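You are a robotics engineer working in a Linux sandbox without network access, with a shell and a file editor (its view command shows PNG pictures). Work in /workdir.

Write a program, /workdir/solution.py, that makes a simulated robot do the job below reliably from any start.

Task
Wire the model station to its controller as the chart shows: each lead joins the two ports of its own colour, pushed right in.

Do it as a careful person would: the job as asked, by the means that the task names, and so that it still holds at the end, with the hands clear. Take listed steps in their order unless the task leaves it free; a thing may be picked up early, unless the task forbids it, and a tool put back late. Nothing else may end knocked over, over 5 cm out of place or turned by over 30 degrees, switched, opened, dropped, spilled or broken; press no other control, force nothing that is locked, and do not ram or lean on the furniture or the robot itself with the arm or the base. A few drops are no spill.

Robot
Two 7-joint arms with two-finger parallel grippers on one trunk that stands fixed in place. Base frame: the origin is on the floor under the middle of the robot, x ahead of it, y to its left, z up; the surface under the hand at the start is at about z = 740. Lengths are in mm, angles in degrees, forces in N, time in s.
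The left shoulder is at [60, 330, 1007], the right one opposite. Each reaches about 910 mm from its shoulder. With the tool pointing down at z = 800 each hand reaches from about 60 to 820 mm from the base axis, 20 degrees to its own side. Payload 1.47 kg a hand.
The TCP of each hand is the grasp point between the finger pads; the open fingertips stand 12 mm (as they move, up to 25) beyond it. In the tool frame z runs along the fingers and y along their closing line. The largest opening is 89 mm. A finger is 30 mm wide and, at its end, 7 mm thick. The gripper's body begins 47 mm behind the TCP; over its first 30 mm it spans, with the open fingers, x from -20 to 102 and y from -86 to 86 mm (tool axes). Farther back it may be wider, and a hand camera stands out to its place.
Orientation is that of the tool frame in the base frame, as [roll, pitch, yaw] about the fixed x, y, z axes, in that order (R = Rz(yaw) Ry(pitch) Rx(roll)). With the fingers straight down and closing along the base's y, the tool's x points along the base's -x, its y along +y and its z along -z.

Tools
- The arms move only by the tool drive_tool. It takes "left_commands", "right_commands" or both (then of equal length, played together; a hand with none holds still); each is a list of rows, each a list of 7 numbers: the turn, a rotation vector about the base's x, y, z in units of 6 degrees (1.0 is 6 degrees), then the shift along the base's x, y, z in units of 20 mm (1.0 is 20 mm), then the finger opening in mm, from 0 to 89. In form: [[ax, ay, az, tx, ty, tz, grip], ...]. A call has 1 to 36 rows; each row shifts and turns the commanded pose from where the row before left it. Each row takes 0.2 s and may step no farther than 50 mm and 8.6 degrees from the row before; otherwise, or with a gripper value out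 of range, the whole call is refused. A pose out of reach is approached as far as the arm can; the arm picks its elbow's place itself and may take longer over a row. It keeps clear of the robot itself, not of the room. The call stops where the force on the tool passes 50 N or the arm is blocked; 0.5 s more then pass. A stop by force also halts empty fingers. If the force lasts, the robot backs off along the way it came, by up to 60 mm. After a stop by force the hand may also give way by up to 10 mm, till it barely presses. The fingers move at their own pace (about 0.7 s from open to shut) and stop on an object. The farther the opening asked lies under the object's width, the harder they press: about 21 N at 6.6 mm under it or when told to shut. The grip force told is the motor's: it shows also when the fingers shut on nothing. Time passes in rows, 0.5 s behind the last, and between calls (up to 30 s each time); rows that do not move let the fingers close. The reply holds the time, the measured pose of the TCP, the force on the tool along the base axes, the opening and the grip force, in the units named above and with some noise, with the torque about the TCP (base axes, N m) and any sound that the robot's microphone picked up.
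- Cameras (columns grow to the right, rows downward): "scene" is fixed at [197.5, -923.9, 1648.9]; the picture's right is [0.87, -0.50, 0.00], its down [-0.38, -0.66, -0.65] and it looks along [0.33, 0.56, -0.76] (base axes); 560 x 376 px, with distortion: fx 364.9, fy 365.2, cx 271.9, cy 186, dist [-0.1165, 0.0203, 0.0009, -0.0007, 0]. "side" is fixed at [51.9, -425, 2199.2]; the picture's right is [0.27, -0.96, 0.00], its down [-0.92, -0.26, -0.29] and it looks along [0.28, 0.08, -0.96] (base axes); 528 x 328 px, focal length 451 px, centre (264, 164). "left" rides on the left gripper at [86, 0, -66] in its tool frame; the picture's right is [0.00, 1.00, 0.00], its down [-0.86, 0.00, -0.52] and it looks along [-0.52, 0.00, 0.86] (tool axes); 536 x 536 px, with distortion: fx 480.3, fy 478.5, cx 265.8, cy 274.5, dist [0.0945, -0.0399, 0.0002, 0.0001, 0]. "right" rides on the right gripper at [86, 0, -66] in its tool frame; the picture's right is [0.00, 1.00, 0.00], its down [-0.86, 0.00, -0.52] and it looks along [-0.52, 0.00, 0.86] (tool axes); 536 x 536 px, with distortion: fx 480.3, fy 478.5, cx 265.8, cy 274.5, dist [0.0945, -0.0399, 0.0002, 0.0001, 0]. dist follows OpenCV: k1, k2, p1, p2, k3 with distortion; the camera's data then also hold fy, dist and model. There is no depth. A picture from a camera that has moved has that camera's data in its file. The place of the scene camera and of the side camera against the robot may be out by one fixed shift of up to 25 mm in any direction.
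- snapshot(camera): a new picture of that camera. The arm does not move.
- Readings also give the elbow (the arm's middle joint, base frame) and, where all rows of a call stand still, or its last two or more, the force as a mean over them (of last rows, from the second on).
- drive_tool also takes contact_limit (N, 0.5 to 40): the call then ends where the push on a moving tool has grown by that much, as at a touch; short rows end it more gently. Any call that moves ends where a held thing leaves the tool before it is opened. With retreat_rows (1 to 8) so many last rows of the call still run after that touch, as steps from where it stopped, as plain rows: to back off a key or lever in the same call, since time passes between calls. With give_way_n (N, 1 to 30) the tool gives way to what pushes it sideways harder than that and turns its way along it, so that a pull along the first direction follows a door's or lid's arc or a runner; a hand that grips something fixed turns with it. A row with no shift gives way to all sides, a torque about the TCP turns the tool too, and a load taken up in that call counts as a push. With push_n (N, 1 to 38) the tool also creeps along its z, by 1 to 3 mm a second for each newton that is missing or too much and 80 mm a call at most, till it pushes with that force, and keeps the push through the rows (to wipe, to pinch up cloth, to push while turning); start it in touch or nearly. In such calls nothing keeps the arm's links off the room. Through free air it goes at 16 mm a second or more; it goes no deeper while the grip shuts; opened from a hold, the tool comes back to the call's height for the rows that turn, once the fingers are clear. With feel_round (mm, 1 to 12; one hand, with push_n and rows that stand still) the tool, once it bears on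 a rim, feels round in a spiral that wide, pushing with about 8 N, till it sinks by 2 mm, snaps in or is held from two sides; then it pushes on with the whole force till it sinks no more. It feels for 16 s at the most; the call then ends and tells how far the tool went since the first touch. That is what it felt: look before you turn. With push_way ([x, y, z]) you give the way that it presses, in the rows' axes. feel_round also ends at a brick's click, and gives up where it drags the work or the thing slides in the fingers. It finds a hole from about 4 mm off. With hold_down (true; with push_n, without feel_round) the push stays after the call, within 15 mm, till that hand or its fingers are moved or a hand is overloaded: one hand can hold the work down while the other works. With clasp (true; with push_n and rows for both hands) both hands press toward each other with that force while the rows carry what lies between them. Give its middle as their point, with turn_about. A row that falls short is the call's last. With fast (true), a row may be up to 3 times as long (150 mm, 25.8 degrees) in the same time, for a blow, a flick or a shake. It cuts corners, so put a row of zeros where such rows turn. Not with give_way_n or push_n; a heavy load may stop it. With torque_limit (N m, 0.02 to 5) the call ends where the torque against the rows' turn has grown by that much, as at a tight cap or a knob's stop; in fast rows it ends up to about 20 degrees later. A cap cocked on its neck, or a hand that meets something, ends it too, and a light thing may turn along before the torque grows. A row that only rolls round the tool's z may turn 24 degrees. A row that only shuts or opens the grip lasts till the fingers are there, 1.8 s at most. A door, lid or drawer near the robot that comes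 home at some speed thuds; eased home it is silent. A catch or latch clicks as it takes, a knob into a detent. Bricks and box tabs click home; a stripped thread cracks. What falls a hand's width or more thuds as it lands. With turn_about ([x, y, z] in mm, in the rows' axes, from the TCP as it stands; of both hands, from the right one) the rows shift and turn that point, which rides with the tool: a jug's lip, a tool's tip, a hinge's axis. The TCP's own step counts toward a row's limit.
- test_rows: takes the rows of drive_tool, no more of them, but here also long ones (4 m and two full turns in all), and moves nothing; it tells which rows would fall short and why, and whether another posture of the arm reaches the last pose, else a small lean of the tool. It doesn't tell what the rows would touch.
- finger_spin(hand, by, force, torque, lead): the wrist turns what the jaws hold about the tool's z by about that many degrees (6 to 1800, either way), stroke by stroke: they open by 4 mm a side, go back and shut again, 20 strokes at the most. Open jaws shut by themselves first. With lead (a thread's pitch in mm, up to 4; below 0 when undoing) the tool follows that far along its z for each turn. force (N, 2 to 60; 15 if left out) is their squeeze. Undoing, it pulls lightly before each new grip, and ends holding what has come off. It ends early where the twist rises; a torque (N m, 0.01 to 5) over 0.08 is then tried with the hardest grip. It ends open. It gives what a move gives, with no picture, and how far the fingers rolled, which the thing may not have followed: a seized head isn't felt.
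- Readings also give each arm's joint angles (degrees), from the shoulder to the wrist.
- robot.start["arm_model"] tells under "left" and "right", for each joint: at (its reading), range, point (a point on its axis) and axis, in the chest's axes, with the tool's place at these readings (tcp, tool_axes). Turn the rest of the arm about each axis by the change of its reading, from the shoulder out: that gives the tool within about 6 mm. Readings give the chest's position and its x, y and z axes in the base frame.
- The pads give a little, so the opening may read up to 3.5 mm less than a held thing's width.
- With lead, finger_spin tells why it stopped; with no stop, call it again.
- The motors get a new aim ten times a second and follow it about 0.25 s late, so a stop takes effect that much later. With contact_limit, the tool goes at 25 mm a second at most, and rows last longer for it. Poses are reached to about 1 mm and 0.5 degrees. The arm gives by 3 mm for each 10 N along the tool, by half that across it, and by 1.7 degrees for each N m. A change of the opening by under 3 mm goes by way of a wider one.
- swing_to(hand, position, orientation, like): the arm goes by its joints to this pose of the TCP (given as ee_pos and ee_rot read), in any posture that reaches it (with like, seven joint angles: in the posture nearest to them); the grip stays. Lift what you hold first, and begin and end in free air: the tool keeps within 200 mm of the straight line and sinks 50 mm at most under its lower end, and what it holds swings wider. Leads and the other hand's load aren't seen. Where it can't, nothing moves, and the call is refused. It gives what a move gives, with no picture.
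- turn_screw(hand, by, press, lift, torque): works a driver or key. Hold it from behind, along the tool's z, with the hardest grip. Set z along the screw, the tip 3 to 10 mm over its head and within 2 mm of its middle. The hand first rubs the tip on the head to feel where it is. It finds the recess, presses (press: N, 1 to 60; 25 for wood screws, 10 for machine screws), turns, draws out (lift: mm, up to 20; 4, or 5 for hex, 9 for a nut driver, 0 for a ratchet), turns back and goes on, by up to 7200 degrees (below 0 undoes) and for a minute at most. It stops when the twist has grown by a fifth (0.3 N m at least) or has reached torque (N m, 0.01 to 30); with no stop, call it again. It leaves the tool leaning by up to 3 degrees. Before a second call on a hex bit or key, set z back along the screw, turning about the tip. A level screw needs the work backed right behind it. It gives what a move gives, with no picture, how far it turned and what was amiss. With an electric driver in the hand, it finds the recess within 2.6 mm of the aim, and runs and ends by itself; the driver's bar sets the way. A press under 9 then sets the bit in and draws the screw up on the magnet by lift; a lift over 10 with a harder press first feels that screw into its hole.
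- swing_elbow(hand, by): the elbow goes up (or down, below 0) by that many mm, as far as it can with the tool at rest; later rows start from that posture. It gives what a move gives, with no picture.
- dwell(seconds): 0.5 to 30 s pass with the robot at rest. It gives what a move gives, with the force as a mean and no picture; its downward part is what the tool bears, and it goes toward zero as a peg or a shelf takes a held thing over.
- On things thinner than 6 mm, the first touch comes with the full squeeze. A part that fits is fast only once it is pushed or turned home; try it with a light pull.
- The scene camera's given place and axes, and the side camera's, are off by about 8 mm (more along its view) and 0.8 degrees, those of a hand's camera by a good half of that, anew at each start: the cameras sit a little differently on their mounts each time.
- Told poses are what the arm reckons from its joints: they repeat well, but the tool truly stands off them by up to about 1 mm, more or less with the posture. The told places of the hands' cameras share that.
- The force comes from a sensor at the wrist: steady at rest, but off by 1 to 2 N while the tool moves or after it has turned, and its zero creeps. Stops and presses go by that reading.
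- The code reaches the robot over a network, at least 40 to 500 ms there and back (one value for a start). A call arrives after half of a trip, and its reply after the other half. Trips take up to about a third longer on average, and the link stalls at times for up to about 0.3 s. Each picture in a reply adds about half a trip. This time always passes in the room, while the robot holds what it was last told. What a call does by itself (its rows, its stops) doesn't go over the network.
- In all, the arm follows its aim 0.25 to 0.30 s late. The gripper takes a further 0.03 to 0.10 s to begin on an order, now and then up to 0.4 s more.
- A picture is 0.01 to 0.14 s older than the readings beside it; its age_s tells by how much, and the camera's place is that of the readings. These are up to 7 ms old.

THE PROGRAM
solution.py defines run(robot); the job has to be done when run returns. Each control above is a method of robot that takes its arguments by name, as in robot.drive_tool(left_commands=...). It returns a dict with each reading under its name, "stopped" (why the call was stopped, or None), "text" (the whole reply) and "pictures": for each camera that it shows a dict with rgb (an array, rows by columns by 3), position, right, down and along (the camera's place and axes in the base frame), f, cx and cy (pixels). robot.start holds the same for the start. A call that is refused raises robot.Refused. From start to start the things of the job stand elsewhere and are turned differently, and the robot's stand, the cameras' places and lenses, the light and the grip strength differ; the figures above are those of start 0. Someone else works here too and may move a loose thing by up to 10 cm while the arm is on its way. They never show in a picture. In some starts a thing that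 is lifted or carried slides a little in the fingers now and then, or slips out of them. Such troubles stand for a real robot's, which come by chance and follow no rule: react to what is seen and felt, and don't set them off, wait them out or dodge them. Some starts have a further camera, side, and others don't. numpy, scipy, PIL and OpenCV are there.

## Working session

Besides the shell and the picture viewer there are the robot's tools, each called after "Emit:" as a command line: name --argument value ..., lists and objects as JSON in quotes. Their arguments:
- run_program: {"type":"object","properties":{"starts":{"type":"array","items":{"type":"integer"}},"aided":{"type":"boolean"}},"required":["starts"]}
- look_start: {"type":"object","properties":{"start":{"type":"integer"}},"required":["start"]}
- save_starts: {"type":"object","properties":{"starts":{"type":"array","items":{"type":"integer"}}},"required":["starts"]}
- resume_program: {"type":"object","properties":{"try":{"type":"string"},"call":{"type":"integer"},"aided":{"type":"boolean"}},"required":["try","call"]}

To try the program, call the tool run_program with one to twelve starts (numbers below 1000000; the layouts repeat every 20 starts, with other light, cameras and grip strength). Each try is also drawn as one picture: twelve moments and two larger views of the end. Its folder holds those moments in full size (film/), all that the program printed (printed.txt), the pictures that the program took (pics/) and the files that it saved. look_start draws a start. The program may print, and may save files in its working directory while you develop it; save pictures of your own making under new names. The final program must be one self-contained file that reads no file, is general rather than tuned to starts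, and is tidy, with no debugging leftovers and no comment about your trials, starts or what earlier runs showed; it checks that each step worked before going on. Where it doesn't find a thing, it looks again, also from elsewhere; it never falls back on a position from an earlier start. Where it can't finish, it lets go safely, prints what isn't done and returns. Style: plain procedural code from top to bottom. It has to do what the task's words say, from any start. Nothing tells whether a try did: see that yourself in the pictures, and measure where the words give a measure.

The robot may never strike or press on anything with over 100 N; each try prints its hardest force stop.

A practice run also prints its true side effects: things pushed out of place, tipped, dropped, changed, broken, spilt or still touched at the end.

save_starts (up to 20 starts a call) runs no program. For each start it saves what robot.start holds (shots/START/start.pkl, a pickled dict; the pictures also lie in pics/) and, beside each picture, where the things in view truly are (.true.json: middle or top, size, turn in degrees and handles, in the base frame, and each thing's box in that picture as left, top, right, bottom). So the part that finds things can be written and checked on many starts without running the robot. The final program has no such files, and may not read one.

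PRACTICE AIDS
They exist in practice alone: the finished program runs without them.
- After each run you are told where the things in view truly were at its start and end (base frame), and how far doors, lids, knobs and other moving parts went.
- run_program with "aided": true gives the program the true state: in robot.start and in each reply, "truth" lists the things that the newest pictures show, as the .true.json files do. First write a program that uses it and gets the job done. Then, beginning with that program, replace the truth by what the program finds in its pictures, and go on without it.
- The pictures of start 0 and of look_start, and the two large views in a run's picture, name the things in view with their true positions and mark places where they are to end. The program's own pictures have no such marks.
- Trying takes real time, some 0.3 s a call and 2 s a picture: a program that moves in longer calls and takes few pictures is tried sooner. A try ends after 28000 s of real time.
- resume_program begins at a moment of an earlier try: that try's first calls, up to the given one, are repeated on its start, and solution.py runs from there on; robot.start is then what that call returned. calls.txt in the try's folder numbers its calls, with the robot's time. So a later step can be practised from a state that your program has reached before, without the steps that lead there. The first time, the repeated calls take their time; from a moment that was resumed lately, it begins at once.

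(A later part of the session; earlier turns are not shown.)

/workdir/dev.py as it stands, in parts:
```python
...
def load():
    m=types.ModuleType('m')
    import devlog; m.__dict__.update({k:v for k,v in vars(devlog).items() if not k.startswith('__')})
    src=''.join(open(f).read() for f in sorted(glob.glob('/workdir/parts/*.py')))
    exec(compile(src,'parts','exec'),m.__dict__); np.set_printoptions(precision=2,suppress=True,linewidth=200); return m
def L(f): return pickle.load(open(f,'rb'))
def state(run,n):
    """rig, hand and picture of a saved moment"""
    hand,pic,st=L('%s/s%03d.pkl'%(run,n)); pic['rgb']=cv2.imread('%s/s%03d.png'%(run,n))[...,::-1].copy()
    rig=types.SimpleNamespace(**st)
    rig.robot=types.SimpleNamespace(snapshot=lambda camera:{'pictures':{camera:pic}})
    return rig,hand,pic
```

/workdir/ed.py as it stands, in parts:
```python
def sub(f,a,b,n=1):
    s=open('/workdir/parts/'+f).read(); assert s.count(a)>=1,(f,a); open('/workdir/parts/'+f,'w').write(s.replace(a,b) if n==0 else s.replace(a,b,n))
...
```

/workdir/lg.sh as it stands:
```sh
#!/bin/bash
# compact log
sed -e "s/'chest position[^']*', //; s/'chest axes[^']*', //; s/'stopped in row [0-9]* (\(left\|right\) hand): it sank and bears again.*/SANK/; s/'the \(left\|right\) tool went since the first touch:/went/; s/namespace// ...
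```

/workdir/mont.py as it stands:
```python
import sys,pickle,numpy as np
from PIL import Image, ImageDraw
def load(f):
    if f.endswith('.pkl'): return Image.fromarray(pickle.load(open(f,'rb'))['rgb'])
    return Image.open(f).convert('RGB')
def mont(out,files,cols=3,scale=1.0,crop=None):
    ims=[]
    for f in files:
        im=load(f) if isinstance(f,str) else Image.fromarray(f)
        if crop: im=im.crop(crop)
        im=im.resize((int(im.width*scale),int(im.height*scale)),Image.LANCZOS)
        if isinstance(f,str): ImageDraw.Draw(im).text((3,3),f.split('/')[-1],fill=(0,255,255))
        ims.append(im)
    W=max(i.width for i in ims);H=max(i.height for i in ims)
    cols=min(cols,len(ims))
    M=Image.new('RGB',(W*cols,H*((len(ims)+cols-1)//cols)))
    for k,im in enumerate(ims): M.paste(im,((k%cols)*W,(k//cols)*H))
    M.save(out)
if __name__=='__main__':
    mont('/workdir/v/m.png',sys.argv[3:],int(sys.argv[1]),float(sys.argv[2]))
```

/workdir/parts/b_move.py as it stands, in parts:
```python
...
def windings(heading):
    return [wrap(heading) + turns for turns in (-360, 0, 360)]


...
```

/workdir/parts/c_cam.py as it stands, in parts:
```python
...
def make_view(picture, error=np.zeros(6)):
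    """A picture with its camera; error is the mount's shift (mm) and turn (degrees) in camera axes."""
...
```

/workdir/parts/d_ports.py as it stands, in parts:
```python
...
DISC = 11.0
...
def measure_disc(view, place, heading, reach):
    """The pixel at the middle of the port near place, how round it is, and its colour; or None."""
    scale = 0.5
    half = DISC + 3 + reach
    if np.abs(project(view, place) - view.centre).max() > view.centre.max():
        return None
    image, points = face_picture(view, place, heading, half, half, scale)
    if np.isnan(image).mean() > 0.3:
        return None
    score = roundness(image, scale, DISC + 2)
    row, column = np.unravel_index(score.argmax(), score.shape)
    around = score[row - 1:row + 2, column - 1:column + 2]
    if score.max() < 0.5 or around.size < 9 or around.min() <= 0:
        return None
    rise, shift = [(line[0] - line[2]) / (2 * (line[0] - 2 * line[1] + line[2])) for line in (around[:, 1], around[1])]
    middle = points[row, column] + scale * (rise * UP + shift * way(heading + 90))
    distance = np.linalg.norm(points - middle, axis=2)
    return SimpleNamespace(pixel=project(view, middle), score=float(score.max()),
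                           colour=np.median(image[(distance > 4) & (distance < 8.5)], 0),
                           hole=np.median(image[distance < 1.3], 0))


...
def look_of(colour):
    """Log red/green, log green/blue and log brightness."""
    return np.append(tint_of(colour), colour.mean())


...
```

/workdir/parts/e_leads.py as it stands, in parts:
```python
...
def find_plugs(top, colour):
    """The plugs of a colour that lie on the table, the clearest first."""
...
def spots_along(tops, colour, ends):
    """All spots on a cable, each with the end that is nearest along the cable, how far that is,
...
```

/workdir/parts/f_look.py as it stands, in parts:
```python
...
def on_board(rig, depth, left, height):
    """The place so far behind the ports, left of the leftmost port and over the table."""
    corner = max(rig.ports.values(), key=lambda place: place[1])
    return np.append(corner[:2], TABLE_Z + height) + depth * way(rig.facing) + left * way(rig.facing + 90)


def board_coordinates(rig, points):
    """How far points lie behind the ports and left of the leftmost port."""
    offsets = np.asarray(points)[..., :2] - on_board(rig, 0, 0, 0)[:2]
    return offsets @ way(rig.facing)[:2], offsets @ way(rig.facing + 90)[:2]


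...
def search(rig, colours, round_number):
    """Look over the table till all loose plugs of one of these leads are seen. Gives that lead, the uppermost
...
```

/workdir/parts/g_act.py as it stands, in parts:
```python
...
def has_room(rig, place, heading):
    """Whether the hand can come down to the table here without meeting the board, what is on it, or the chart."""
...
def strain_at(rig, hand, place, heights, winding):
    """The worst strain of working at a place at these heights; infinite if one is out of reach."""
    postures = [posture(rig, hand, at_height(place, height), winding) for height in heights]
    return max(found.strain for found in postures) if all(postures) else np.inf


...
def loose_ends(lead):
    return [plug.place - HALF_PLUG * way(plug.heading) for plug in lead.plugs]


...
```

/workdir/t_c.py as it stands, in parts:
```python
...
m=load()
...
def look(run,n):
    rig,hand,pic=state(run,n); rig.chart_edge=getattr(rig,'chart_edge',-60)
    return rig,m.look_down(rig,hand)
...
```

View /workdir/runs/008_start5017/film.png

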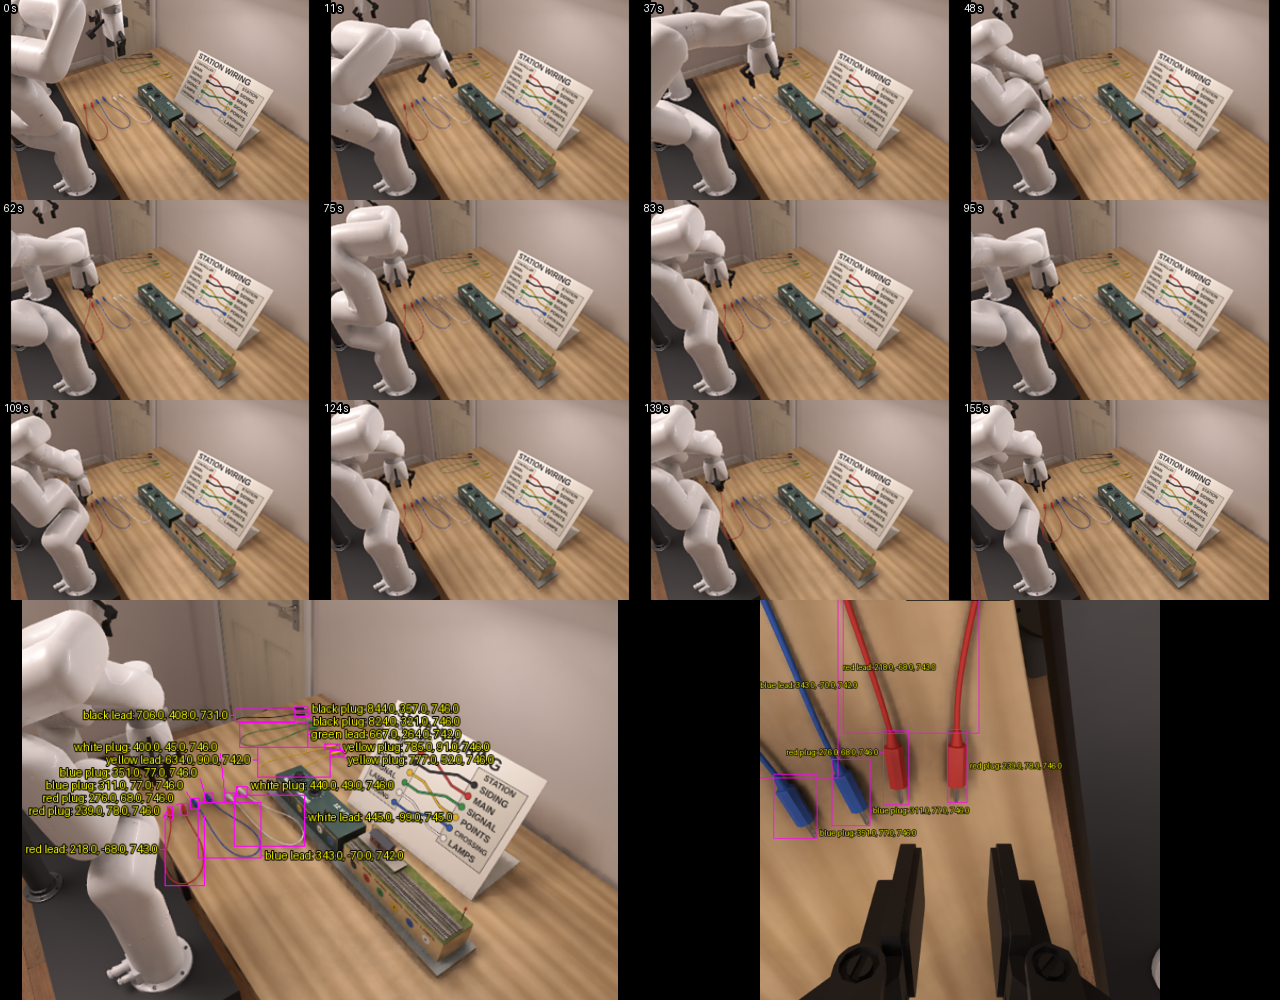

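```bash
cd /workdir
grep -H -B1 REFUSED runs/00[67]*/log.txt | cut -c1-230; cat dev.py t_c.py
```

```text
runs/007_start1/log.txt-102|183 shift blue left namespace(place=array([ 370.3, -185.3,  746. ]), heading=120.04541949761101, end=1, distance=42.778641156753196) 120.0 89.1 -165 71.7
runs/007_start1/log.txt:105|186 REFUSED swing_to it found no way there; nothing moved {'position': array([ 250.,  560., 1080.]), 'like': array([ -50.,  -35.,    0.,  130.,    0.,   85., -110.])}
runs/007_start1/log.txt:106|186 REFUSED swing_to it found no way there; nothing moved {'position': array([ 375., -121., 1020.]), 'like': array([ 34., -19.,   0., 128.,   0.,  72., 124.])}
--
runs/007_start3/log.txt-28|54 shut 12.5 [0.1 0.2 0. ]
runs/007_start3/log.txt:31|58 REFUSED swing_to it found no way there; nothing moved {'position': array([ 471., -343.,  880.]), 'like': array([ 100.,   18., -103.,  136.,   23.,   50.,  163.])}
runs/007_start3/log.txt:32|58 REFUSED swing_to it found no way there; nothing moved {'position': array([ 475., -251.,  880.]), 'like': array([101.,  33., -96., 132.,  40.,  58., 163.])}
--
runs/007_start5/log.txt-284|655 search right []
runs/007_start5/log.txt:286|659 REFUSED swing_to it found no way there; nothing moved {'position': array([ 541.,  295., 1050.]), 'like': array([ -79.,   15.,   92.,  102.,  -15.,   79., -163.])}
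import glob,pickle,numpy as np,cv2
import types
def load():
    m=types.ModuleType('m')
    import devlog; m.__dict__.update({k:v for k,v in vars(devlog).items() if not k.startswith('__')})
    src=''.join(open(f).read() for f in sorted(glob.glob('/workdir/parts/*.py')))
    exec(compile(src,'parts','exec'),m.__dict__); np.set_printoptions(precision=2,suppress=True,linewidth=200); return m
def L(f): return pickle.load(open(f,'rb'))
def state(run,n):
    """rig, hand and picture of a saved moment"""
    hand,pic,st=L('%s/s%03d.pkl'%(run,n)); pic['rgb']=cv2.imread('%s/s%03d.png'%(run,n))[...,::-1].copy()
    rig=types.SimpleNamespace(**st)
    rig.robot=types.SimpleNamespace(snapshot=lambda camera:{'pictures':{camera:pic}})
    return rig,hand,pic
from dev import *
import sys,devlog
from mont import mont
m=load()
m.note=lambda *a:print('   ',*a)
def look(run,n):
    rig,hand,pic=state(run,n); rig.chart_edge=getattr(rig,'chart_edge',-60)
    return rig,m.look_down(rig,hand)
if __name__=='__main__':
  ims=[]
  for run,n,c in (('runs/006_start5',370,'green'),('runs/006_start5',370,'black'),('runs/006_start18',310,'black'),('runs/006_start18',295,'black'),('runs/006_start0',189-1,'yellow')):
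    while not glob.glob('%s/s%03d.pkl'%(run,n)): n+=1
    rig,top=look(run,n); ims.append(devlog.draw(top)[::-1])
    lead=m.SimpleNamespace(colour=c,tops=[top],plugs=m.find_plugs(top,c)[:2]); print(run,n,lead.plugs)
    m.pick_cable=lambda *a:False
    m.fetch_lead(rig,lead)
    for p in lead.plugs: m.shift_plug(rig,lead,p); print('   ',m.plan_carry(rig,p,('controller',c)))
  mont('v/m.png',ims,3,0.7)
```

```bash
cd /workdir && cat > t_d.py <<'E'
from t_c import *
rig,top=look('runs/007_start5',253)
print(rig.chart_edge, rig.facing, m.on_board(rig,0,0,0))
lead=m.SimpleNamespace(colour='green',tops=[top],plugs=m.find_plugs(top,'green')[:2])
spots=sorted(m.spots_along(lead.tops,'green',m.loose_ends(lead)),key=lambda s:abs(s.distance-270))
for s in spots[::3]:
    print(s.place[:2].round(), int(s.distance), int(s.heading), np.round(m.board_coordinates(rig,s.place)), [m.has_room(rig,s.place,h) for h in (s.heading,s.heading+180)], [[round(m.strain_at(rig,'left',s.place,(m.GRIP_Z,m.TRAVEL_Z),w),0) for w in m.windings(h)] for h in (s.heading,s.heading+180)])
print(rig.model['left']['range'])
for f in ('runs/007_start1/s104.pkl','runs/007_start3/s026.pkl'):
    try:
        h,p,st=L(f); print(h,st['now'][h+'_joint angles'],st['now'][h+'_ee_pos'],st['now'][h+'_ee_rot'])
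    except Exception as e: print(e)
E
OPENBLAS_NUM_THREADS=1 python3 t_d.py; ./lg.sh runs/007_start3 200 | sed -n 5,26p; ./lg.sh runs/007_start1 200 | grep -A3 "^102|"; sed -n 100,106p runs/007_start1/calls.txt
```

```text
25 0.816996382346114 [515.1   -0.89 740.  ]
[640.  31.] 250 105 [125.  30.] [False, False] [[inf, 0.0, inf], [inf, inf, 0.0]]
[639.  45.] 236 79 [125.  44.] [False, False] [[inf, 0.0, inf], [inf, inf, 0.0]]
[645.  59.] 221 57 [131.  58.] [False, False] [[inf, 0.0, inf], [inf, inf, 0.0]]
[654.  70.] 207 45 [140.  69.] [False, False] [[inf, 0.0, inf], [inf, inf, 0.0]]
[666.  79.] 192 36 [152.  78.] [False, False] [[inf, 0.0, inf], [inf, inf, 0.0]]
[676.  86.] 179 29 [163.  85.] [False, False] [[inf, 0.0, inf], [inf, inf, 0.0]]
[722.  16.] 165 24 [207.  14.] [False, False] [[inf, inf, inf], [inf, inf, inf]]
[690.  93.] 163 25 [177.  92.] [False, False] [[inf, 0.0, inf], [inf, inf, 0.0]]
[697.  96.] 156 23 [183.  94.] [False, False] [[inf, 0.0, inf], [inf, inf, 0.0]]
[704.  99.] 149 21 [190.  97.] [False, False] [[inf, 0.0, inf], [inf, inf, 0.0]]
[718. 104.] 134 19 [204. 102.] [False, False] [[inf, 0.0, inf], [inf, inf, 0.0]]
[732. 109.] 119 17 [218. 107.] [False, False] [[inf, 11.0, inf], [inf, inf, 10.0]]
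[747. 114.] 103 16 [234. 111.] [False, False] [[inf, inf, inf], [inf, inf, inf]]
[767. 119.] 82 15 [253. 117.] [False, False] [[inf, inf, inf], [inf, inf, inf]]
[774. 121.] 75 15 [261. 119.] [False, False] [[inf, inf, inf], [inf, inf, inf]]
[803.  72.] 66 35 [289.  69.] [False, False] [[inf, inf, inf], [inf, inf, inf]]
[813.  79.] 53 33 [299.  75.] [False, False] [[inf, inf, inf], [inf, inf, inf]]
[816.  81.] 50 32 [302.  77.] [False, False] [[inf, inf, inf], [inf, inf, inf]]
[802. 129.] 46 14 [289. 126.] [True, True] [[inf, inf, inf], [inf, inf, inf]]
[809. 131.] 39 15 [296. 127.] [True, True] [[inf, inf, inf], [inf, inf, inf]]
[836.  92.] 27 29 [322.  89.] [False, False] [[inf, inf, inf], [inf, inf, inf]]
[823. 134.] 25 16 [309. 131.] [True, True] [[inf, inf, inf], [inf, inf, inf]]
[830. 136.] 17 17 [317. 133.] [True, True] [[inf, inf, inf], [inf, inf, inf]]
[851. 100.] 10 28 [337.  96.] [False, False] [[inf, inf, inf], [inf, inf, inf]]
[843. 142.] 3 22 [330. 138.] [True, True] [[inf, inf, inf], [inf, inf, inf]]
[[-175.0, 175.0], [-116.0, 118.0], [-175.0, 175.0], [-3.0, 181.0], [-175.0, 175.0], [-95.0, 178.0], [-175.0, 175.0]]
left [58.1, 29.9, 1.1, 90.7, -0.6, 59.4, -0.6] [369.8, -185.7, 879.8] [179.9, 0.1, -59.9]
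[Errno 2] No such file or directory: 'runs/007_start3/s026.pkl'
23|45 search right [('red', 2, [(221, 58, 84, 0.94), (260, 53, 86, 0.93)]), ('white', 3, [(390, 51, 89, 0.92), (430, 50, 90, 0.92)]), ('blue', 1, [(309, 82, 96, 0.91), (348, 86, 98, 0.9)])]
23|45 === round 0 blue 0
23|45 plan ('controller', 'blue') [348.5  86.5 746. ] 98.0 (hand='right', start=98.0, end=-2.023986215912629)
25|49 close [([309.0, 79.0], 97.0, 0.91), ([348.5, 83.5], 99.0, 0.9)]
27|53 down True [ 1.  -0.  -0.4] 30
28|54 shut 12.5 [0.1 0.2 0. ]
31|58 REFUSED swing_to it found no way there; nothing moved {'position': array([ 471., -343.,  880.]), 'like': array([ 100.,   18., -103.,  136.,   23.,   50.,  163.])}
32|58 REFUSED swing_to it found no way there; nothing moved {'position': array([ 475., -251.,  880.]), 'like': array([101.,  33., -96., 132.,  40.,  58., 163.])}
42|76 search right [('red', 2, [(260, 52, 86, 0.94)]), ('white', 4, [(429, 50, 90, 0.91), (388, 51, 89, 0.89)]), ('blue', 1, [(308, 80, 98, 0.92), (348, 86, 99, 0.91)])]
42|76 === round 1 blue 1
42|76 plan ('controller', 'blue') [347.5  86.  746. ] 99.0 (hand='right', start=99.0, end=-2.023986215912629)
44|80 close [([308.5, 78.0], 97.0, 0.9), ([347.5, 83.0], 100.0, 0.89)]
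46|85 down True [-0.3  0.1  0.3] 30
47|86 shut 12.5 [-0.3 -0.1 -0.1]
51|94 port offset [0.2 0.  0. ]
53|98 ready [-0.4  0.4 -0.1] 12.5
54|103 feel 16 short -0.6 [24.6 -0.5  1.1] -0.2 True  [7.1, 0.0, 1.3]  it sank and bears again, or is held fro
55|104 pull gave 0.1 [ 4.9 -0.6 -3. ] 12.5
58|108 plan ('station', 'blue') [308.   80.5 746. ] 98.0 (hand='right', start=98.0, end=-2.023986215912629)
61|114 close [([292.5, 73.5], 106.0, 0.9)]
63|118 down True [-0.4  0.5  0.1] 30
64|120 shut 12.5 [0.  0.  0.1]
102|183 close [([342.5, -52.5], 92.0, 0.91), ([361.5, -123.5], 69.0, 0.87)]
102|183 shift blue left (place=array([ 370.3, -185.3,  746. ]), heading=120.04541949761101, end=1, distance=42.778641156753196) 120.0 89.1 -165 71.7
105|186 REFUSED swing_to it found no way there; nothing moved {'position': array([ 250.,  560., 1080.]), 'like': array([ -50.,  -35.,    0.,  130.,    0.,   85., -110.])}
106|186 REFUSED swing_to it found no way there; nothing moved {'position': array([ 375., -121., 1020.]), 'like': array([ 34., -19.,   0., 128.,   0.,  72., 124.])}
108|191 search left [('black', 2, [(802, 349, -25, 0.92), (785, 313, -23, 0.9)]), ('yellow', 1, [(745, 186, -18, 0.93), (734, 148, -15, 0.92)]), ('green', 2, [(894, 190, 8, 0.92), (900, 150, 10, 0.9)]
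100 180.3 s drive_tool
101 183.2 s swing_to
102 183.4 s snapshot
103 185.9 s swing_to
104 186.1 s snapshot
105 190.9 s swing_to
106 191.1 s snapshot
```

```bash
cd /workdir && ./lg.sh runs/007_start8 220 | grep -v -E "^\S+ (ready|down|shut|pull|touch)" | grep -v "force on the tool" | awk '/=== round/{r++} r>=3 && r<6' | tail -14; grep -h -A7 " fetch " runs/00[67]*/log.txt | grep -E "fetch|search right" | sed -E 's/namespace\(place=array//; s/heading=[-0-9.]+, end=., //; s/(distance=[0-9]+)\.[0-9]+/\1/' | cut -c1-160 | head -80
```

```text
134|258 search right []
138|266 search left [('black', 3, [(738, 83, 11, 0.89), (732, 122, 9, 0.88)]), ('yellow', 5, [(766, 17, -29, 0.95), (747, -18, -28, 0.93)]), ('green', 3, [(838, 102, 4, 0.92), (842, 62, 6, 0.91)])]
138|266 === round 3 black 0
138|266 fetch black left (place=array([485. ,  28.3, 746. ]), heading=-40.71793977272745, end=0, distance=264.50407100665194) 319.3 181.3 190
144|282 cable 2.3
148|298 laid True 2.3
153|310 search right [('black', 4, [(420, -91, 67, 0.82), (404, -45, 86, 0.8)])]
153|310 === round 4 black 1
153|310 plan ('controller', 'black') [419.5 -91.  746. ] 67.0 (hand='right', start=67.0, end=1.311807660324149)
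155|314 close [([418.0, -97.5], 63.0, 0.83), ([402.5, -50.0], 85.0, 0.77)]
155|314 shift black left (place=array([ 390.2, -156.1,  746. ]), heading=76.87096922361162, end=0, distance=46.0209414451781) 76.9 91.3 -165 68.5
163|329 cable 2.7
166|340 shifted True 2.7
171|348 search right [('black', 2, [(386, -46, 58, 0.83), (372, -98, 49, 0.82)]), ('yellow', 2, [(514, -48, 26, 0.8), (477, -64, 9, 0.7)])]
134|270 fetch black left ([483.9, 158.9, 746. ]), heading=75.45600947022854) 75.5 181.8 230
149|310 search right [('black', 3, 83, [([316.0, -44.0], 90.0, 0.89), ([373.0, -50.0], 88.0, 0.87)]), ('yellow', 0, 0, []), ('green', 0, 0, [])]
189|385 fetch yellow left ([674., -11., 746.]), heading=177.84516682005525) -2.2 181.8 230
204|426 search right [('yellow', 1, 76, [([296.0, -135.0], 92.0, 0.94)]), ('green', 0, 0, [])]
208|435 fetch yellow left ([ 385.3, -296.3,  746. ]), heading=-156.5481749173085) 203.5 181.8 230
223|476 search right [('yellow', 1, 102, [([305.0, -105.0], 90.0, 0.94), ([401.0, -34.0], 46.0, 0.89)]), ('green', 0, 0, [])]
279|587 fetch green left ([564.3, -45.5, 746. ]), heading=106.24077906315391) 106.2 181.8 230
294|624 search right [('green', 1, 88, [([372.0, -62.0], 101.0, 0.91), ([360.0, -34.0], 79.0, 0.84)])]
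182|315 fetch green left ([539.6, 243. , 746. ]), heading=-160.68094547353905) 19.3 179.3 150
197|350 search right [('black', 0, 0, []), ('yellow', 1, 12, []), ('green', 1, 94, [([373.0, 38.0], 85.0, 0.92), ([496.0, 106.0], 70.0, 0.91)])]
239|430 fetch yellow left ([593.5, 160.5, 746. ]), heading=68.11727429267809) 68.1 179.3 150
254|466 search right [('black', 0, 0, []), ('yellow', 1, 93, [([376.0, 69.0], 87.0, 0.94), ([450.0, 72.0], 82.0, 0.92)])]
295|537 fetch black left ([623.7, 345. , 746. ]), heading=147.70167685507744) 147.7 179.3 150
310|570 search right [('black', 1, 92, [([461.0, 136.0], 77.0, 0.85), ([538.0, 70.0], 50.0, 0.7)])]
137|267 fetch black left ([588.1, 335.3, 746. ]), heading=109.46496547451271) 109.5 182.8 150
152|302 search right [('black', 3, 86, [([360.0, 150.0], 89.0, 0.86), ([304.0, 156.0], 90.0, 0.85)]), ('yellow', 0, 0, []), ('green', 0, 0, [])]
193|384 fetch yellow left ([558.8, 265.5, 746. ]), heading=72.52394191763304) 72.5 182.8 150
208|421 search right [('yellow', 1, 73, [([302.0, 157.0], 90.0, 0.95), ([362.0, 149.0], 97.0, 0.93)]), ('green', 0, 0, [])]
273|542 fetch green left ([660.2, 201.2, 746. ]), heading=-145.35401974965617) 34.6 182.8 150
288|578 search right [('green', 1, 68, [([398.0, 184.0], 79.0, 0.9), ([282.0, 114.0], 96.0, 0.9)])]
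314|738 fetch yellow left ([500.1, 274.3, 746. ]), heading=53.5972607454205) 53.6 180.8 150
329|777 search right [('black', 0, 0, []), ('yellow', 1, 78, [([308.0, 78.0], 78.0, 0.94), ([372.0, 86.0], 87.0, 0.92)]), ('green', 0, 0, [])]
380|894 fetch black left ([507.1, 306.3, 746. ]), heading=95.93953932748568) 95.9 180.8 150
395|936 search right [('black', 2, 54, [([327.0, 106.0], 89.0, 0.88), ([382.0, 97.0], 89.0, 0.87)]), ('green', 0, 0, [])]
108|191 fetch yellow left ([493.9, 239.1, 746. ]), distance=238) 43.3 179.1 150
123|226 search right [('yellow', 1, [(306, 106, 86, 0.94), (409, 134, 75, 0.94)]), ('blue', 3, [(340, -55, 93, 0.91), (360, -124, 70, 0.74)])]
344|648 fetch green left ([649.9, 146.1, 746. ]), distance=225) 46.2 179.1 150
359|684 search right [('black', 2, [(450, -184, -102, 0.8)]), ('green', 1, [(305, 96, 80, 0.93), (344, 144, 89, 0.92)])]
547|999 fetch black left ([569.1, 398.1, 746. ]), distance=208) 313.9 179.1 150
562|1038 search right [('black', 7, [(278, 80, 99, 0.81), (449, -184, -100, 0.77)])]
137|257 fetch yellow left ([585.2,  13.8, 746. ]), distance=254) 80.2 181.2 150
152|292 search right [('yellow', 1, [(348, -44, 82, 0.94), (381, -58, 85, 0.92)])]
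192|366 fetch green left ([491.,  82., 746.]), distance=254) 269.0 181.2 150
207|404 search right [('green', 1, [(378, -48, 90, 0.91), (312, -68, 93, 0.9)])]
249|477 fetch black left ([688.9, 318.1, 746. ]), distance=267) 4.8 181.2 150
254|484 search right []
257|490 fetch black left ([668.9, 319. , 746. ]), distance=211) 10.7 181.2 150
262|498 search right []
268|510 search right [('black', 0, [(870, 214, -34, 0.92)])]
270|514 search right [('black', 0, [(870, 214, -34, 0.92)])]
276|532 search right [('black', 0, [(870, 214, -34, 0.92)])]
281|544 fetch black left ([690. , 318.2, 746. ]), distance=253) 4.8 181.2 150
286|553 search right []
289|558 fetch black left ([668.9, 318. , 746. ]), distance=211) 9.7 181.2 150
294|568 search right []
300|579 search right [('black', 0, [(872, 215, -34, 0.91)])]
302|582 search right [('black', 0, [(872, 215, -34, 0.91)])]
308|601 search right [('black', 0, [(872, 215, -34, 0.91)])]
313|613 fetch black left ([713.2, 317.9, 746. ]), distance=245) 352.9 181.2 150
318|631 search right []
321|636 fetch black left ([669.9, 319.1, 746. ]), distance=211) 10.3 181.2 150
326|644 search right []
332|657 search right [('black', 0, [(871, 214, -35, 0.9)])]
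334|660 search right [('black', 0, [(871, 214, -35, 0.9)])]
340|678 search right [('black', 0, [(871, 214, -35, 0.9)])]
136|238 fetch green left ([535.8, 241.7, 746. ]), distance=224) 24.8 179.3 150
151|272 search right [('green', 1, [(378, 51, 88, 0.91), (476, 97, 74, 0.91)])]
193|343 fetch yellow left ([592.6, 155.1, 746. ]), distance=254) 259.1 179.3 150
208|380 search right [('yellow', 1, [(452, 83, 83, 0.94), (359, 70, 101, 0.93)])]
249|456 fetch black left ([625.8, 344.6, 746. ]), distance=155) 327.9 179.3 150
264|494 search right [('black', 3, [(536, 146, 68, 0.89), (360, -24, 100, 0.89)])]
155|296 fetch black left ([488.9, 276.3, 746. ]), distance=222) 323.1 178.0 150
170|337 search right [('black', 1, [(414, 71, 80, 0.91), (332, 16, 96, 0.9)])]
211|414 fetch green left ([641.7, 120.1, 746. ]), distance=257) 93.2 178.0 150
226|452 search right [('green', 1, [(327, 38, 80, 0.92), (400, 38, 86, 0.91)])]
268|534 fetch yellow left ([576.5,  45.3, 746. ]), distance=254) 278.4 178.0 150
283|574 search right [('yellow', 1, [(403, 37, 92, 0.94), (334, 32, 87, 0.93)])]
141|302 fetch yellow left ([496.2, 268.6, 746. ]), distance=251) 245.6 180.8 150
156|344 search right [('yellow', 1, [(374, 45, 135, 0.95), (306, 91, 98, 0.92)])]
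197|432 fetch black left ([508.5, 312.3, 746. ]), distance=253) 278.5 180.8 150
212|475 search right [('black', 1, [(312, 85, 77, 0.91), (384, 98, 92, 0.9)])]
138|227 fetch yellow left ([496.4,  41. , 746. ]), distance=241) 276.3 183.0 150
153|266 search right [('yellow', 1, [(356, 22, 99, 0.94), (311, 35, 95, 0.92)])]
194|335 fetch green left ([666.6, 346.8, 746. ]), distance=238) 29.6 183.0 150
209|370 search right [('green', 1, [(359, 38, 84, 0.92), (288, 12, 90, 0.92)])]
262|472 fetch black left ([569.7, 328.6, 746. ]), distance=270) 221.7 183.0 150
278|511 search right [('black', 2, [(382, 20, 90, 0.91), (288, 39, 101, 0.9)])]
138|266 fetch black left ([485. ,  28.3, 746. ]), distance=264) 319.3 181.3 190
153|310 search right [('black', 4, [(420, -91, 67, 0.82), (404, -45, 86, 0.8)])]
330|747 fetch green left ([377.3, -92.6, 746. ]), distance=237) -28.9 1.3 190
```

```bash
cd /workdir && python3 mont.py 3 0.9 runs/007_start8/s{138,153,155}.png runs/007_start8/t{138,153,155}.png
```

```text
(no output)
```

View /workdir/v/m.png

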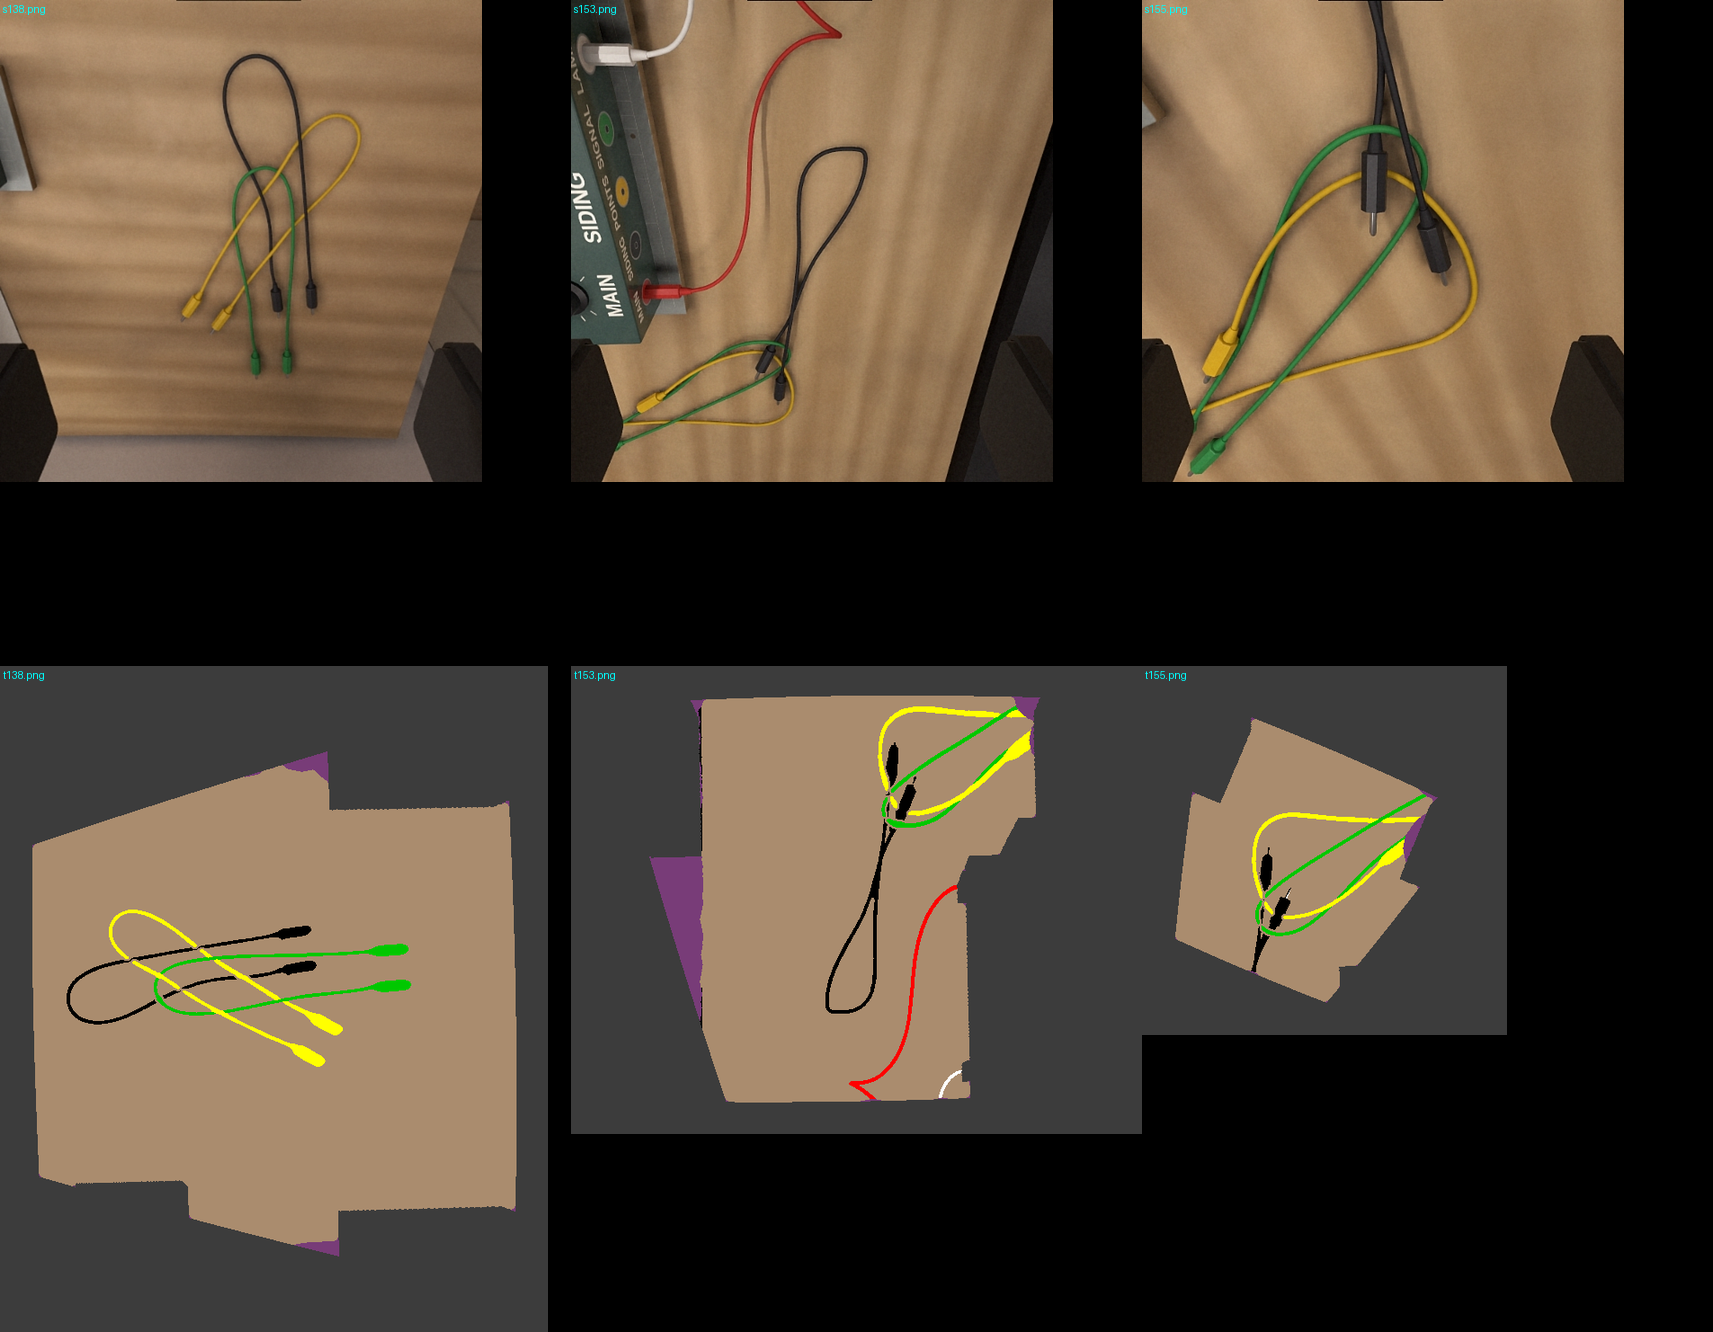

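```bash
cd /workdir && cat > t_f.py <<'E'
from dev import *
import sys
np.set_printoptions(precision=1,suppress=True,linewidth=220)
for d in sorted(glob.glob('runs/007*')+glob.glob('runs/008*')):
    out=[]
    for hand in ('left','right'):
        F=[];T=[]
        for f in sorted(glob.glob(d+'/s*.pkl')):
            h,p,st=L(f)
            if h==hand: F.append(st['now'][h+'_ft_force']); T.append(st['now']['clock'])
        if len(F)>3:
            F=np.array(F); n=np.linalg.norm(F,axis=1); dd=np.linalg.norm(np.diff(F,axis=0),axis=1)[np.diff(T)<30]
            out.append('%s |F| med %.1f max %.1f  step med %.1f max %.1f'%(hand,np.median(n),n.max(),np.median(dd),dd.max()))
    print(d,*out)
E
python3 t_f.py; grep -h -E "pull" runs/007*/log.txt | awk '{print $4}' | sort | uniq -c
```

```text
runs/007_start1 left |F| med 0.8 max 1.9  step med 0.9 max 2.9 right |F| med 2.9 max 3.4  step med 0.6 max 6.5
runs/007_start10 left |F| med 1.0 max 1.4  step med 0.5 max 2.5 right |F| med 3.9 max 4.7  step med 0.8 max 9.4
runs/007_start18 left |F| med 0.5 max 1.0  step med 0.7 max 1.6 right |F| med 1.0 max 1.8  step med 1.7 max 3.0
runs/007_start3 left |F| med 0.3 max 1.0  step med 0.5 max 1.3 right |F| med 0.4 max 1.0  step med 0.8 max 1.3
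runs/007_start5 left |F| med 0.4 max 0.8  step med 0.4 max 1.1 right |F| med 2.3 max 3.2  step med 0.5 max 6.0
runs/007_start6 left |F| med 0.5 max 1.2  step med 0.8 max 2.2 right |F| med 3.5 max 4.0  step med 5.3 max 7.9
runs/007_start8 left |F| med 0.6 max 1.2  step med 0.7 max 1.3 right |F| med 0.7 max 1.2  step med 0.5 max 2.2
runs/007_start9 left |F| med 1.3 max 3.9  step med 1.9 max 7.3 right |F| med 3.4 max 3.9  step med 6.7 max 7.7
runs/008_start1016 right |F| med 0.4 max 0.9  step med 0.4 max 1.0
runs/008_start113 right |F| med 0.5 max 0.8  step med 0.5 max 1.0
runs/008_start20043 right |F| med 0.5 max 2.6  step med 0.5 max 2.6
runs/008_start275 right |F| med 0.3 max 0.5  step med 0.2 max 0.6
runs/008_start31 right |F| med 0.4 max 0.7  step med 0.5 max 1.1
runs/008_start5017 right |F| med 0.5 max 2.0  step med 0.7 max 2.3
runs/008_start52 right |F| med 0.4 max 1.1  step med 0.5 max 1.3
runs/008_start77706 right |F| med 0.4 max 0.6  step med 0.4 max 0.7
      1 -0.0
      2 0.0
     68 0.1
     14 0.2
      1 0.3
```

```bash
cd /workdir && cat ed.py && python3 - <<'E'
from ed import *
sub('d_ports','''                           hole=np.median(image[distance < 1.3], 0))''','''                           face=np.nanmedian(image[(distance > DISC + 1.5) & (distance < DISC + 3)], 0))''')
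E
cat > t_e.py <<'E'
from dev import *
import re
m=load()
for d in sorted(glob.glob('runs/007*')):
    ports,facing=L(d+'/ports.pkl')
    ns=sorted(int(f[-7:-4]) for f in glob.glob(d+'/s*.pkl'))
    rig,_,_=state(d,ns[-1])
    looks={}
    for k,p in ports.items():
        ds=[m.measure_disc(m.make_view(state(d,n)[2],rig.errors['right']),p,facing,3) for n in ns[:5]]
        looks[k]=np.median([m.look_of(x.colour-x.face) for x in ds if x],0)
    out=[];key=None
    for l in open(d+'/log.txt'):
        if ' plan ' in l: key=eval(re.search(r"\('.*?'\)",l).group(0))
        if 'port offset [' in l:
            r,hand,pic=state(d,int(l.split('|')[0]))
            x=m.measure_disc(m.make_view(pic,r.errors[hand]),ports[key],facing,10)
            dist={k[1]:np.linalg.norm(m.look_of(x.colour-x.face)-v) for k,v in looks.items() if k[0]==key[0]}
            own=dist.pop(key[1]); out.append('%s%s %.2f/%.2f/%.2f'%(key[0][0],key[1][:3],x.score,own,min(dist.values())))
    print(d[9:],' '.join(out))
    fin=[]
    for n in ns[-2:]:
        r,hand,pic=state(d,n); v=m.make_view(pic,r.errors[hand])
        for k,p in ports.items():
            x=m.measure_disc(v,p,facing,3)
            if x: fin.append('%s%s%s %.2f'%('W:' if k in r.wired else 'free:',k[0][0],k[1][:3],x.score))
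    print('    end',fin)
E
OPENBLAS_NUM_THREADS=1 python3 t_e.py
```

```text
def sub(f,a,b,n=1):
    s=open('/workdir/parts/'+f).read(); assert s.count(a)>=1,(f,a); open('/workdir/parts/'+f,'w').write(s.replace(a,b) if n==0 else s.replace(a,b,n))
def fn(f,name,new):
    """replace a top-level function"""
    import re
    s=open('/workdir/parts/'+f).read(); a=s.index('def %s('%name)
    m=re.search(r'\n\n\n(?=\S)|\n*\Z',s[a:]); b=a+m.end()
    open('/workdir/parts/'+f,'w').write(s[:a]+(new.strip('\n')+'\n\n\n' if new.strip() else '')+s[b:])Traceback (most recent call last):
  File "<stdin>", line 2, in <module>
  File "/workdir/ed.py", line 2, in sub
    s=open('/workdir/parts/'+f).read(); assert s.count(a)>=1,(f,a); open('/workdir/parts/'+f,'w').write(s.replace(a,b) if n==0 else s.replace(a,b,n))
      ~~~~^^^^^^^^^^^^^^^^^^^^^
FileNotFoundError: [Errno 2] No such file or directory: '/workdir/parts/d_ports'
Traceback (most recent call last):
  File "/workdir/t_e.py", line 11, in <module>
    looks[k]=np.median([m.look_of(x.colour-x.face) for x in ds if x],0)
                                           ^^^^^^
AttributeError: 'types.SimpleNamespace' object has no attribute 'face'
```

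```bash
cd /workdir && python3 - <<'E'
from ed import *
sub('d_ports.py','''                           hole=np.median(image[distance < 1.3], 0))''','''                           face=np.nanmedian(image[(distance > DISC + 1.5) & (distance < DISC + 3)], 0))''')
E
OPENBLAS_NUM_THREADS=1 python3 t_e.py
```

```text
start1 cred 0.83/0.14/0.96 sred 0.91/0.11/0.98 cwhi 0.90/0.05/0.93 swhi 0.85/0.02/1.00 cyel 0.87/0.05/1.08 syel 0.89/0.11/1.18 cblu 0.73/0.01/0.88
    end []
start10 cred 0.82/0.09/0.87 sred 0.91/0.02/0.89 cwhi 0.91/0.07/0.93 swhi 0.77/0.02/0.85 cblu 0.77/0.05/0.87 sblu 0.86/0.05/0.89 cyel 0.89/0.12/1.09 syel 0.86/0.04/1.01 cgre 0.67/0.03/0.85 sgre 0.88/0.03/0.84
    end ['W:cred 0.55', 'free:cbla 0.82', 'free:sbla 0.93', 'W:sred 0.63', 'W:sgre 0.61']
start18 cblu 0.81/0.03/0.95 sblu 0.89/0.05/0.95 cred 0.84/0.11/1.05 sred 0.92/0.04/0.98 cwhi 0.91/0.03/0.97 swhi 0.83/0.01/0.99 cgre 0.76/0.08/0.95 sgre 0.91/0.04/0.98 cyel 0.88/0.32/1.24 syel 0.89/0.05/1.13 cbla 0.79/0.05/0.92 sbla 0.93/0.02/0.95
    end ['W:cred 0.53', 'W:cbla 0.57', 'W:cyel 0.51', 'W:sbla 0.70', 'W:sred 0.64', 'W:sgre 0.59', 'W:syel 0.65', 'W:sblu 0.62']
start3 cblu 0.78/0.06/0.94 sblu 0.88/0.03/0.94 cwhi 0.91/0.06/0.98 swhi 0.82/0.02/0.91 cred 0.84/0.08/0.99 sred 0.90/0.07/0.96 cbla 0.77/0.00/0.87 sbla 0.91/0.03/0.88 cgre 0.73/0.04/0.91 sgre 0.89/0.06/0.91 cyel 0.88/0.22/1.16 syel 0.88/0.03/1.09
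    end ['W:cbla 0.57', 'W:sbla 0.64', 'W:sred 0.64', 'W:sgre 0.63', 'W:syel 0.60']
start5 cred 0.80/0.11/0.95 sred 0.91/0.07/0.98 cblu 0.75/0.04/0.85 sblu 0.89/0.02/0.94 cwhi 0.90/0.03/0.95 swhi 0.83/0.02/0.93 cyel 0.87/0.10/1.05 syel 0.88/0.11/1.07 cbla 0.81/0.04/0.84 sbla 0.93/0.03/0.90
    end ['W:cred 0.50', 'W:cbla 0.58', 'free:cgre 0.70', 'W:sbla 0.69', 'W:sred 0.64', 'free:sgre 0.89']
start6 cred 0.81/0.05/0.86 sred 0.92/0.09/0.96 cblu 0.80/0.01/0.92 sblu 0.89/0.02/0.93 cwhi 0.91/0.04/0.96 swhi 0.82/0.02/0.91 cyel 0.86/0.07/1.05 syel 0.88/0.04/1.03 cgre 0.67/0.02/0.87 sgre 0.90/0.07/0.90 cbla 0.75/0.02/0.85 sbla 0.92/0.05/0.91
    end ['W:cred 0.53', 'W:cbla 0.58', 'W:sbla 0.69', 'W:sred 0.64', 'W:sgre 0.60', 'W:syel 0.60', 'W:sblu 0.64']
start8 cblu 0.73/0.03/0.92 sblu 0.83/0.02/0.90 cwhi 0.90/0.03/0.95 swhi 0.81/0.02/0.89 cred 0.81/0.04/0.89 sred 0.87/0.03/0.91 cbla 0.75/0.04/0.84 cgre 0.68/0.05/0.88 sgre 0.85/0.07/0.85 cyel 0.80/0.13/1.19 syel 0.85/0.03/1.04
    end ['free:sbla 0.91', 'W:sred 0.65', 'W:sgre 0.62', 'W:syel 0.61', 'W:sblu 0.60']
start9 cred 0.78/0.26/1.05 sred 0.91/0.03/0.96 cblu 0.80/0.04/0.96 sblu 0.88/0.06/0.98 cwhi 0.91/0.08/1.02 swhi 0.82/0.03/0.93 cyel 0.90/0.17/1.19 syel 0.89/0.04/1.09 cgre 0.73/0.03/0.96 sgre 0.89/0.05/0.93 cbla 0.80/0.01/0.82 sbla 0.92/0.05/0.92
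    end ['W:cbla 0.60', 'W:sbla 0.68', 'W:sred 0.63', 'W:sgre 0.62']
```

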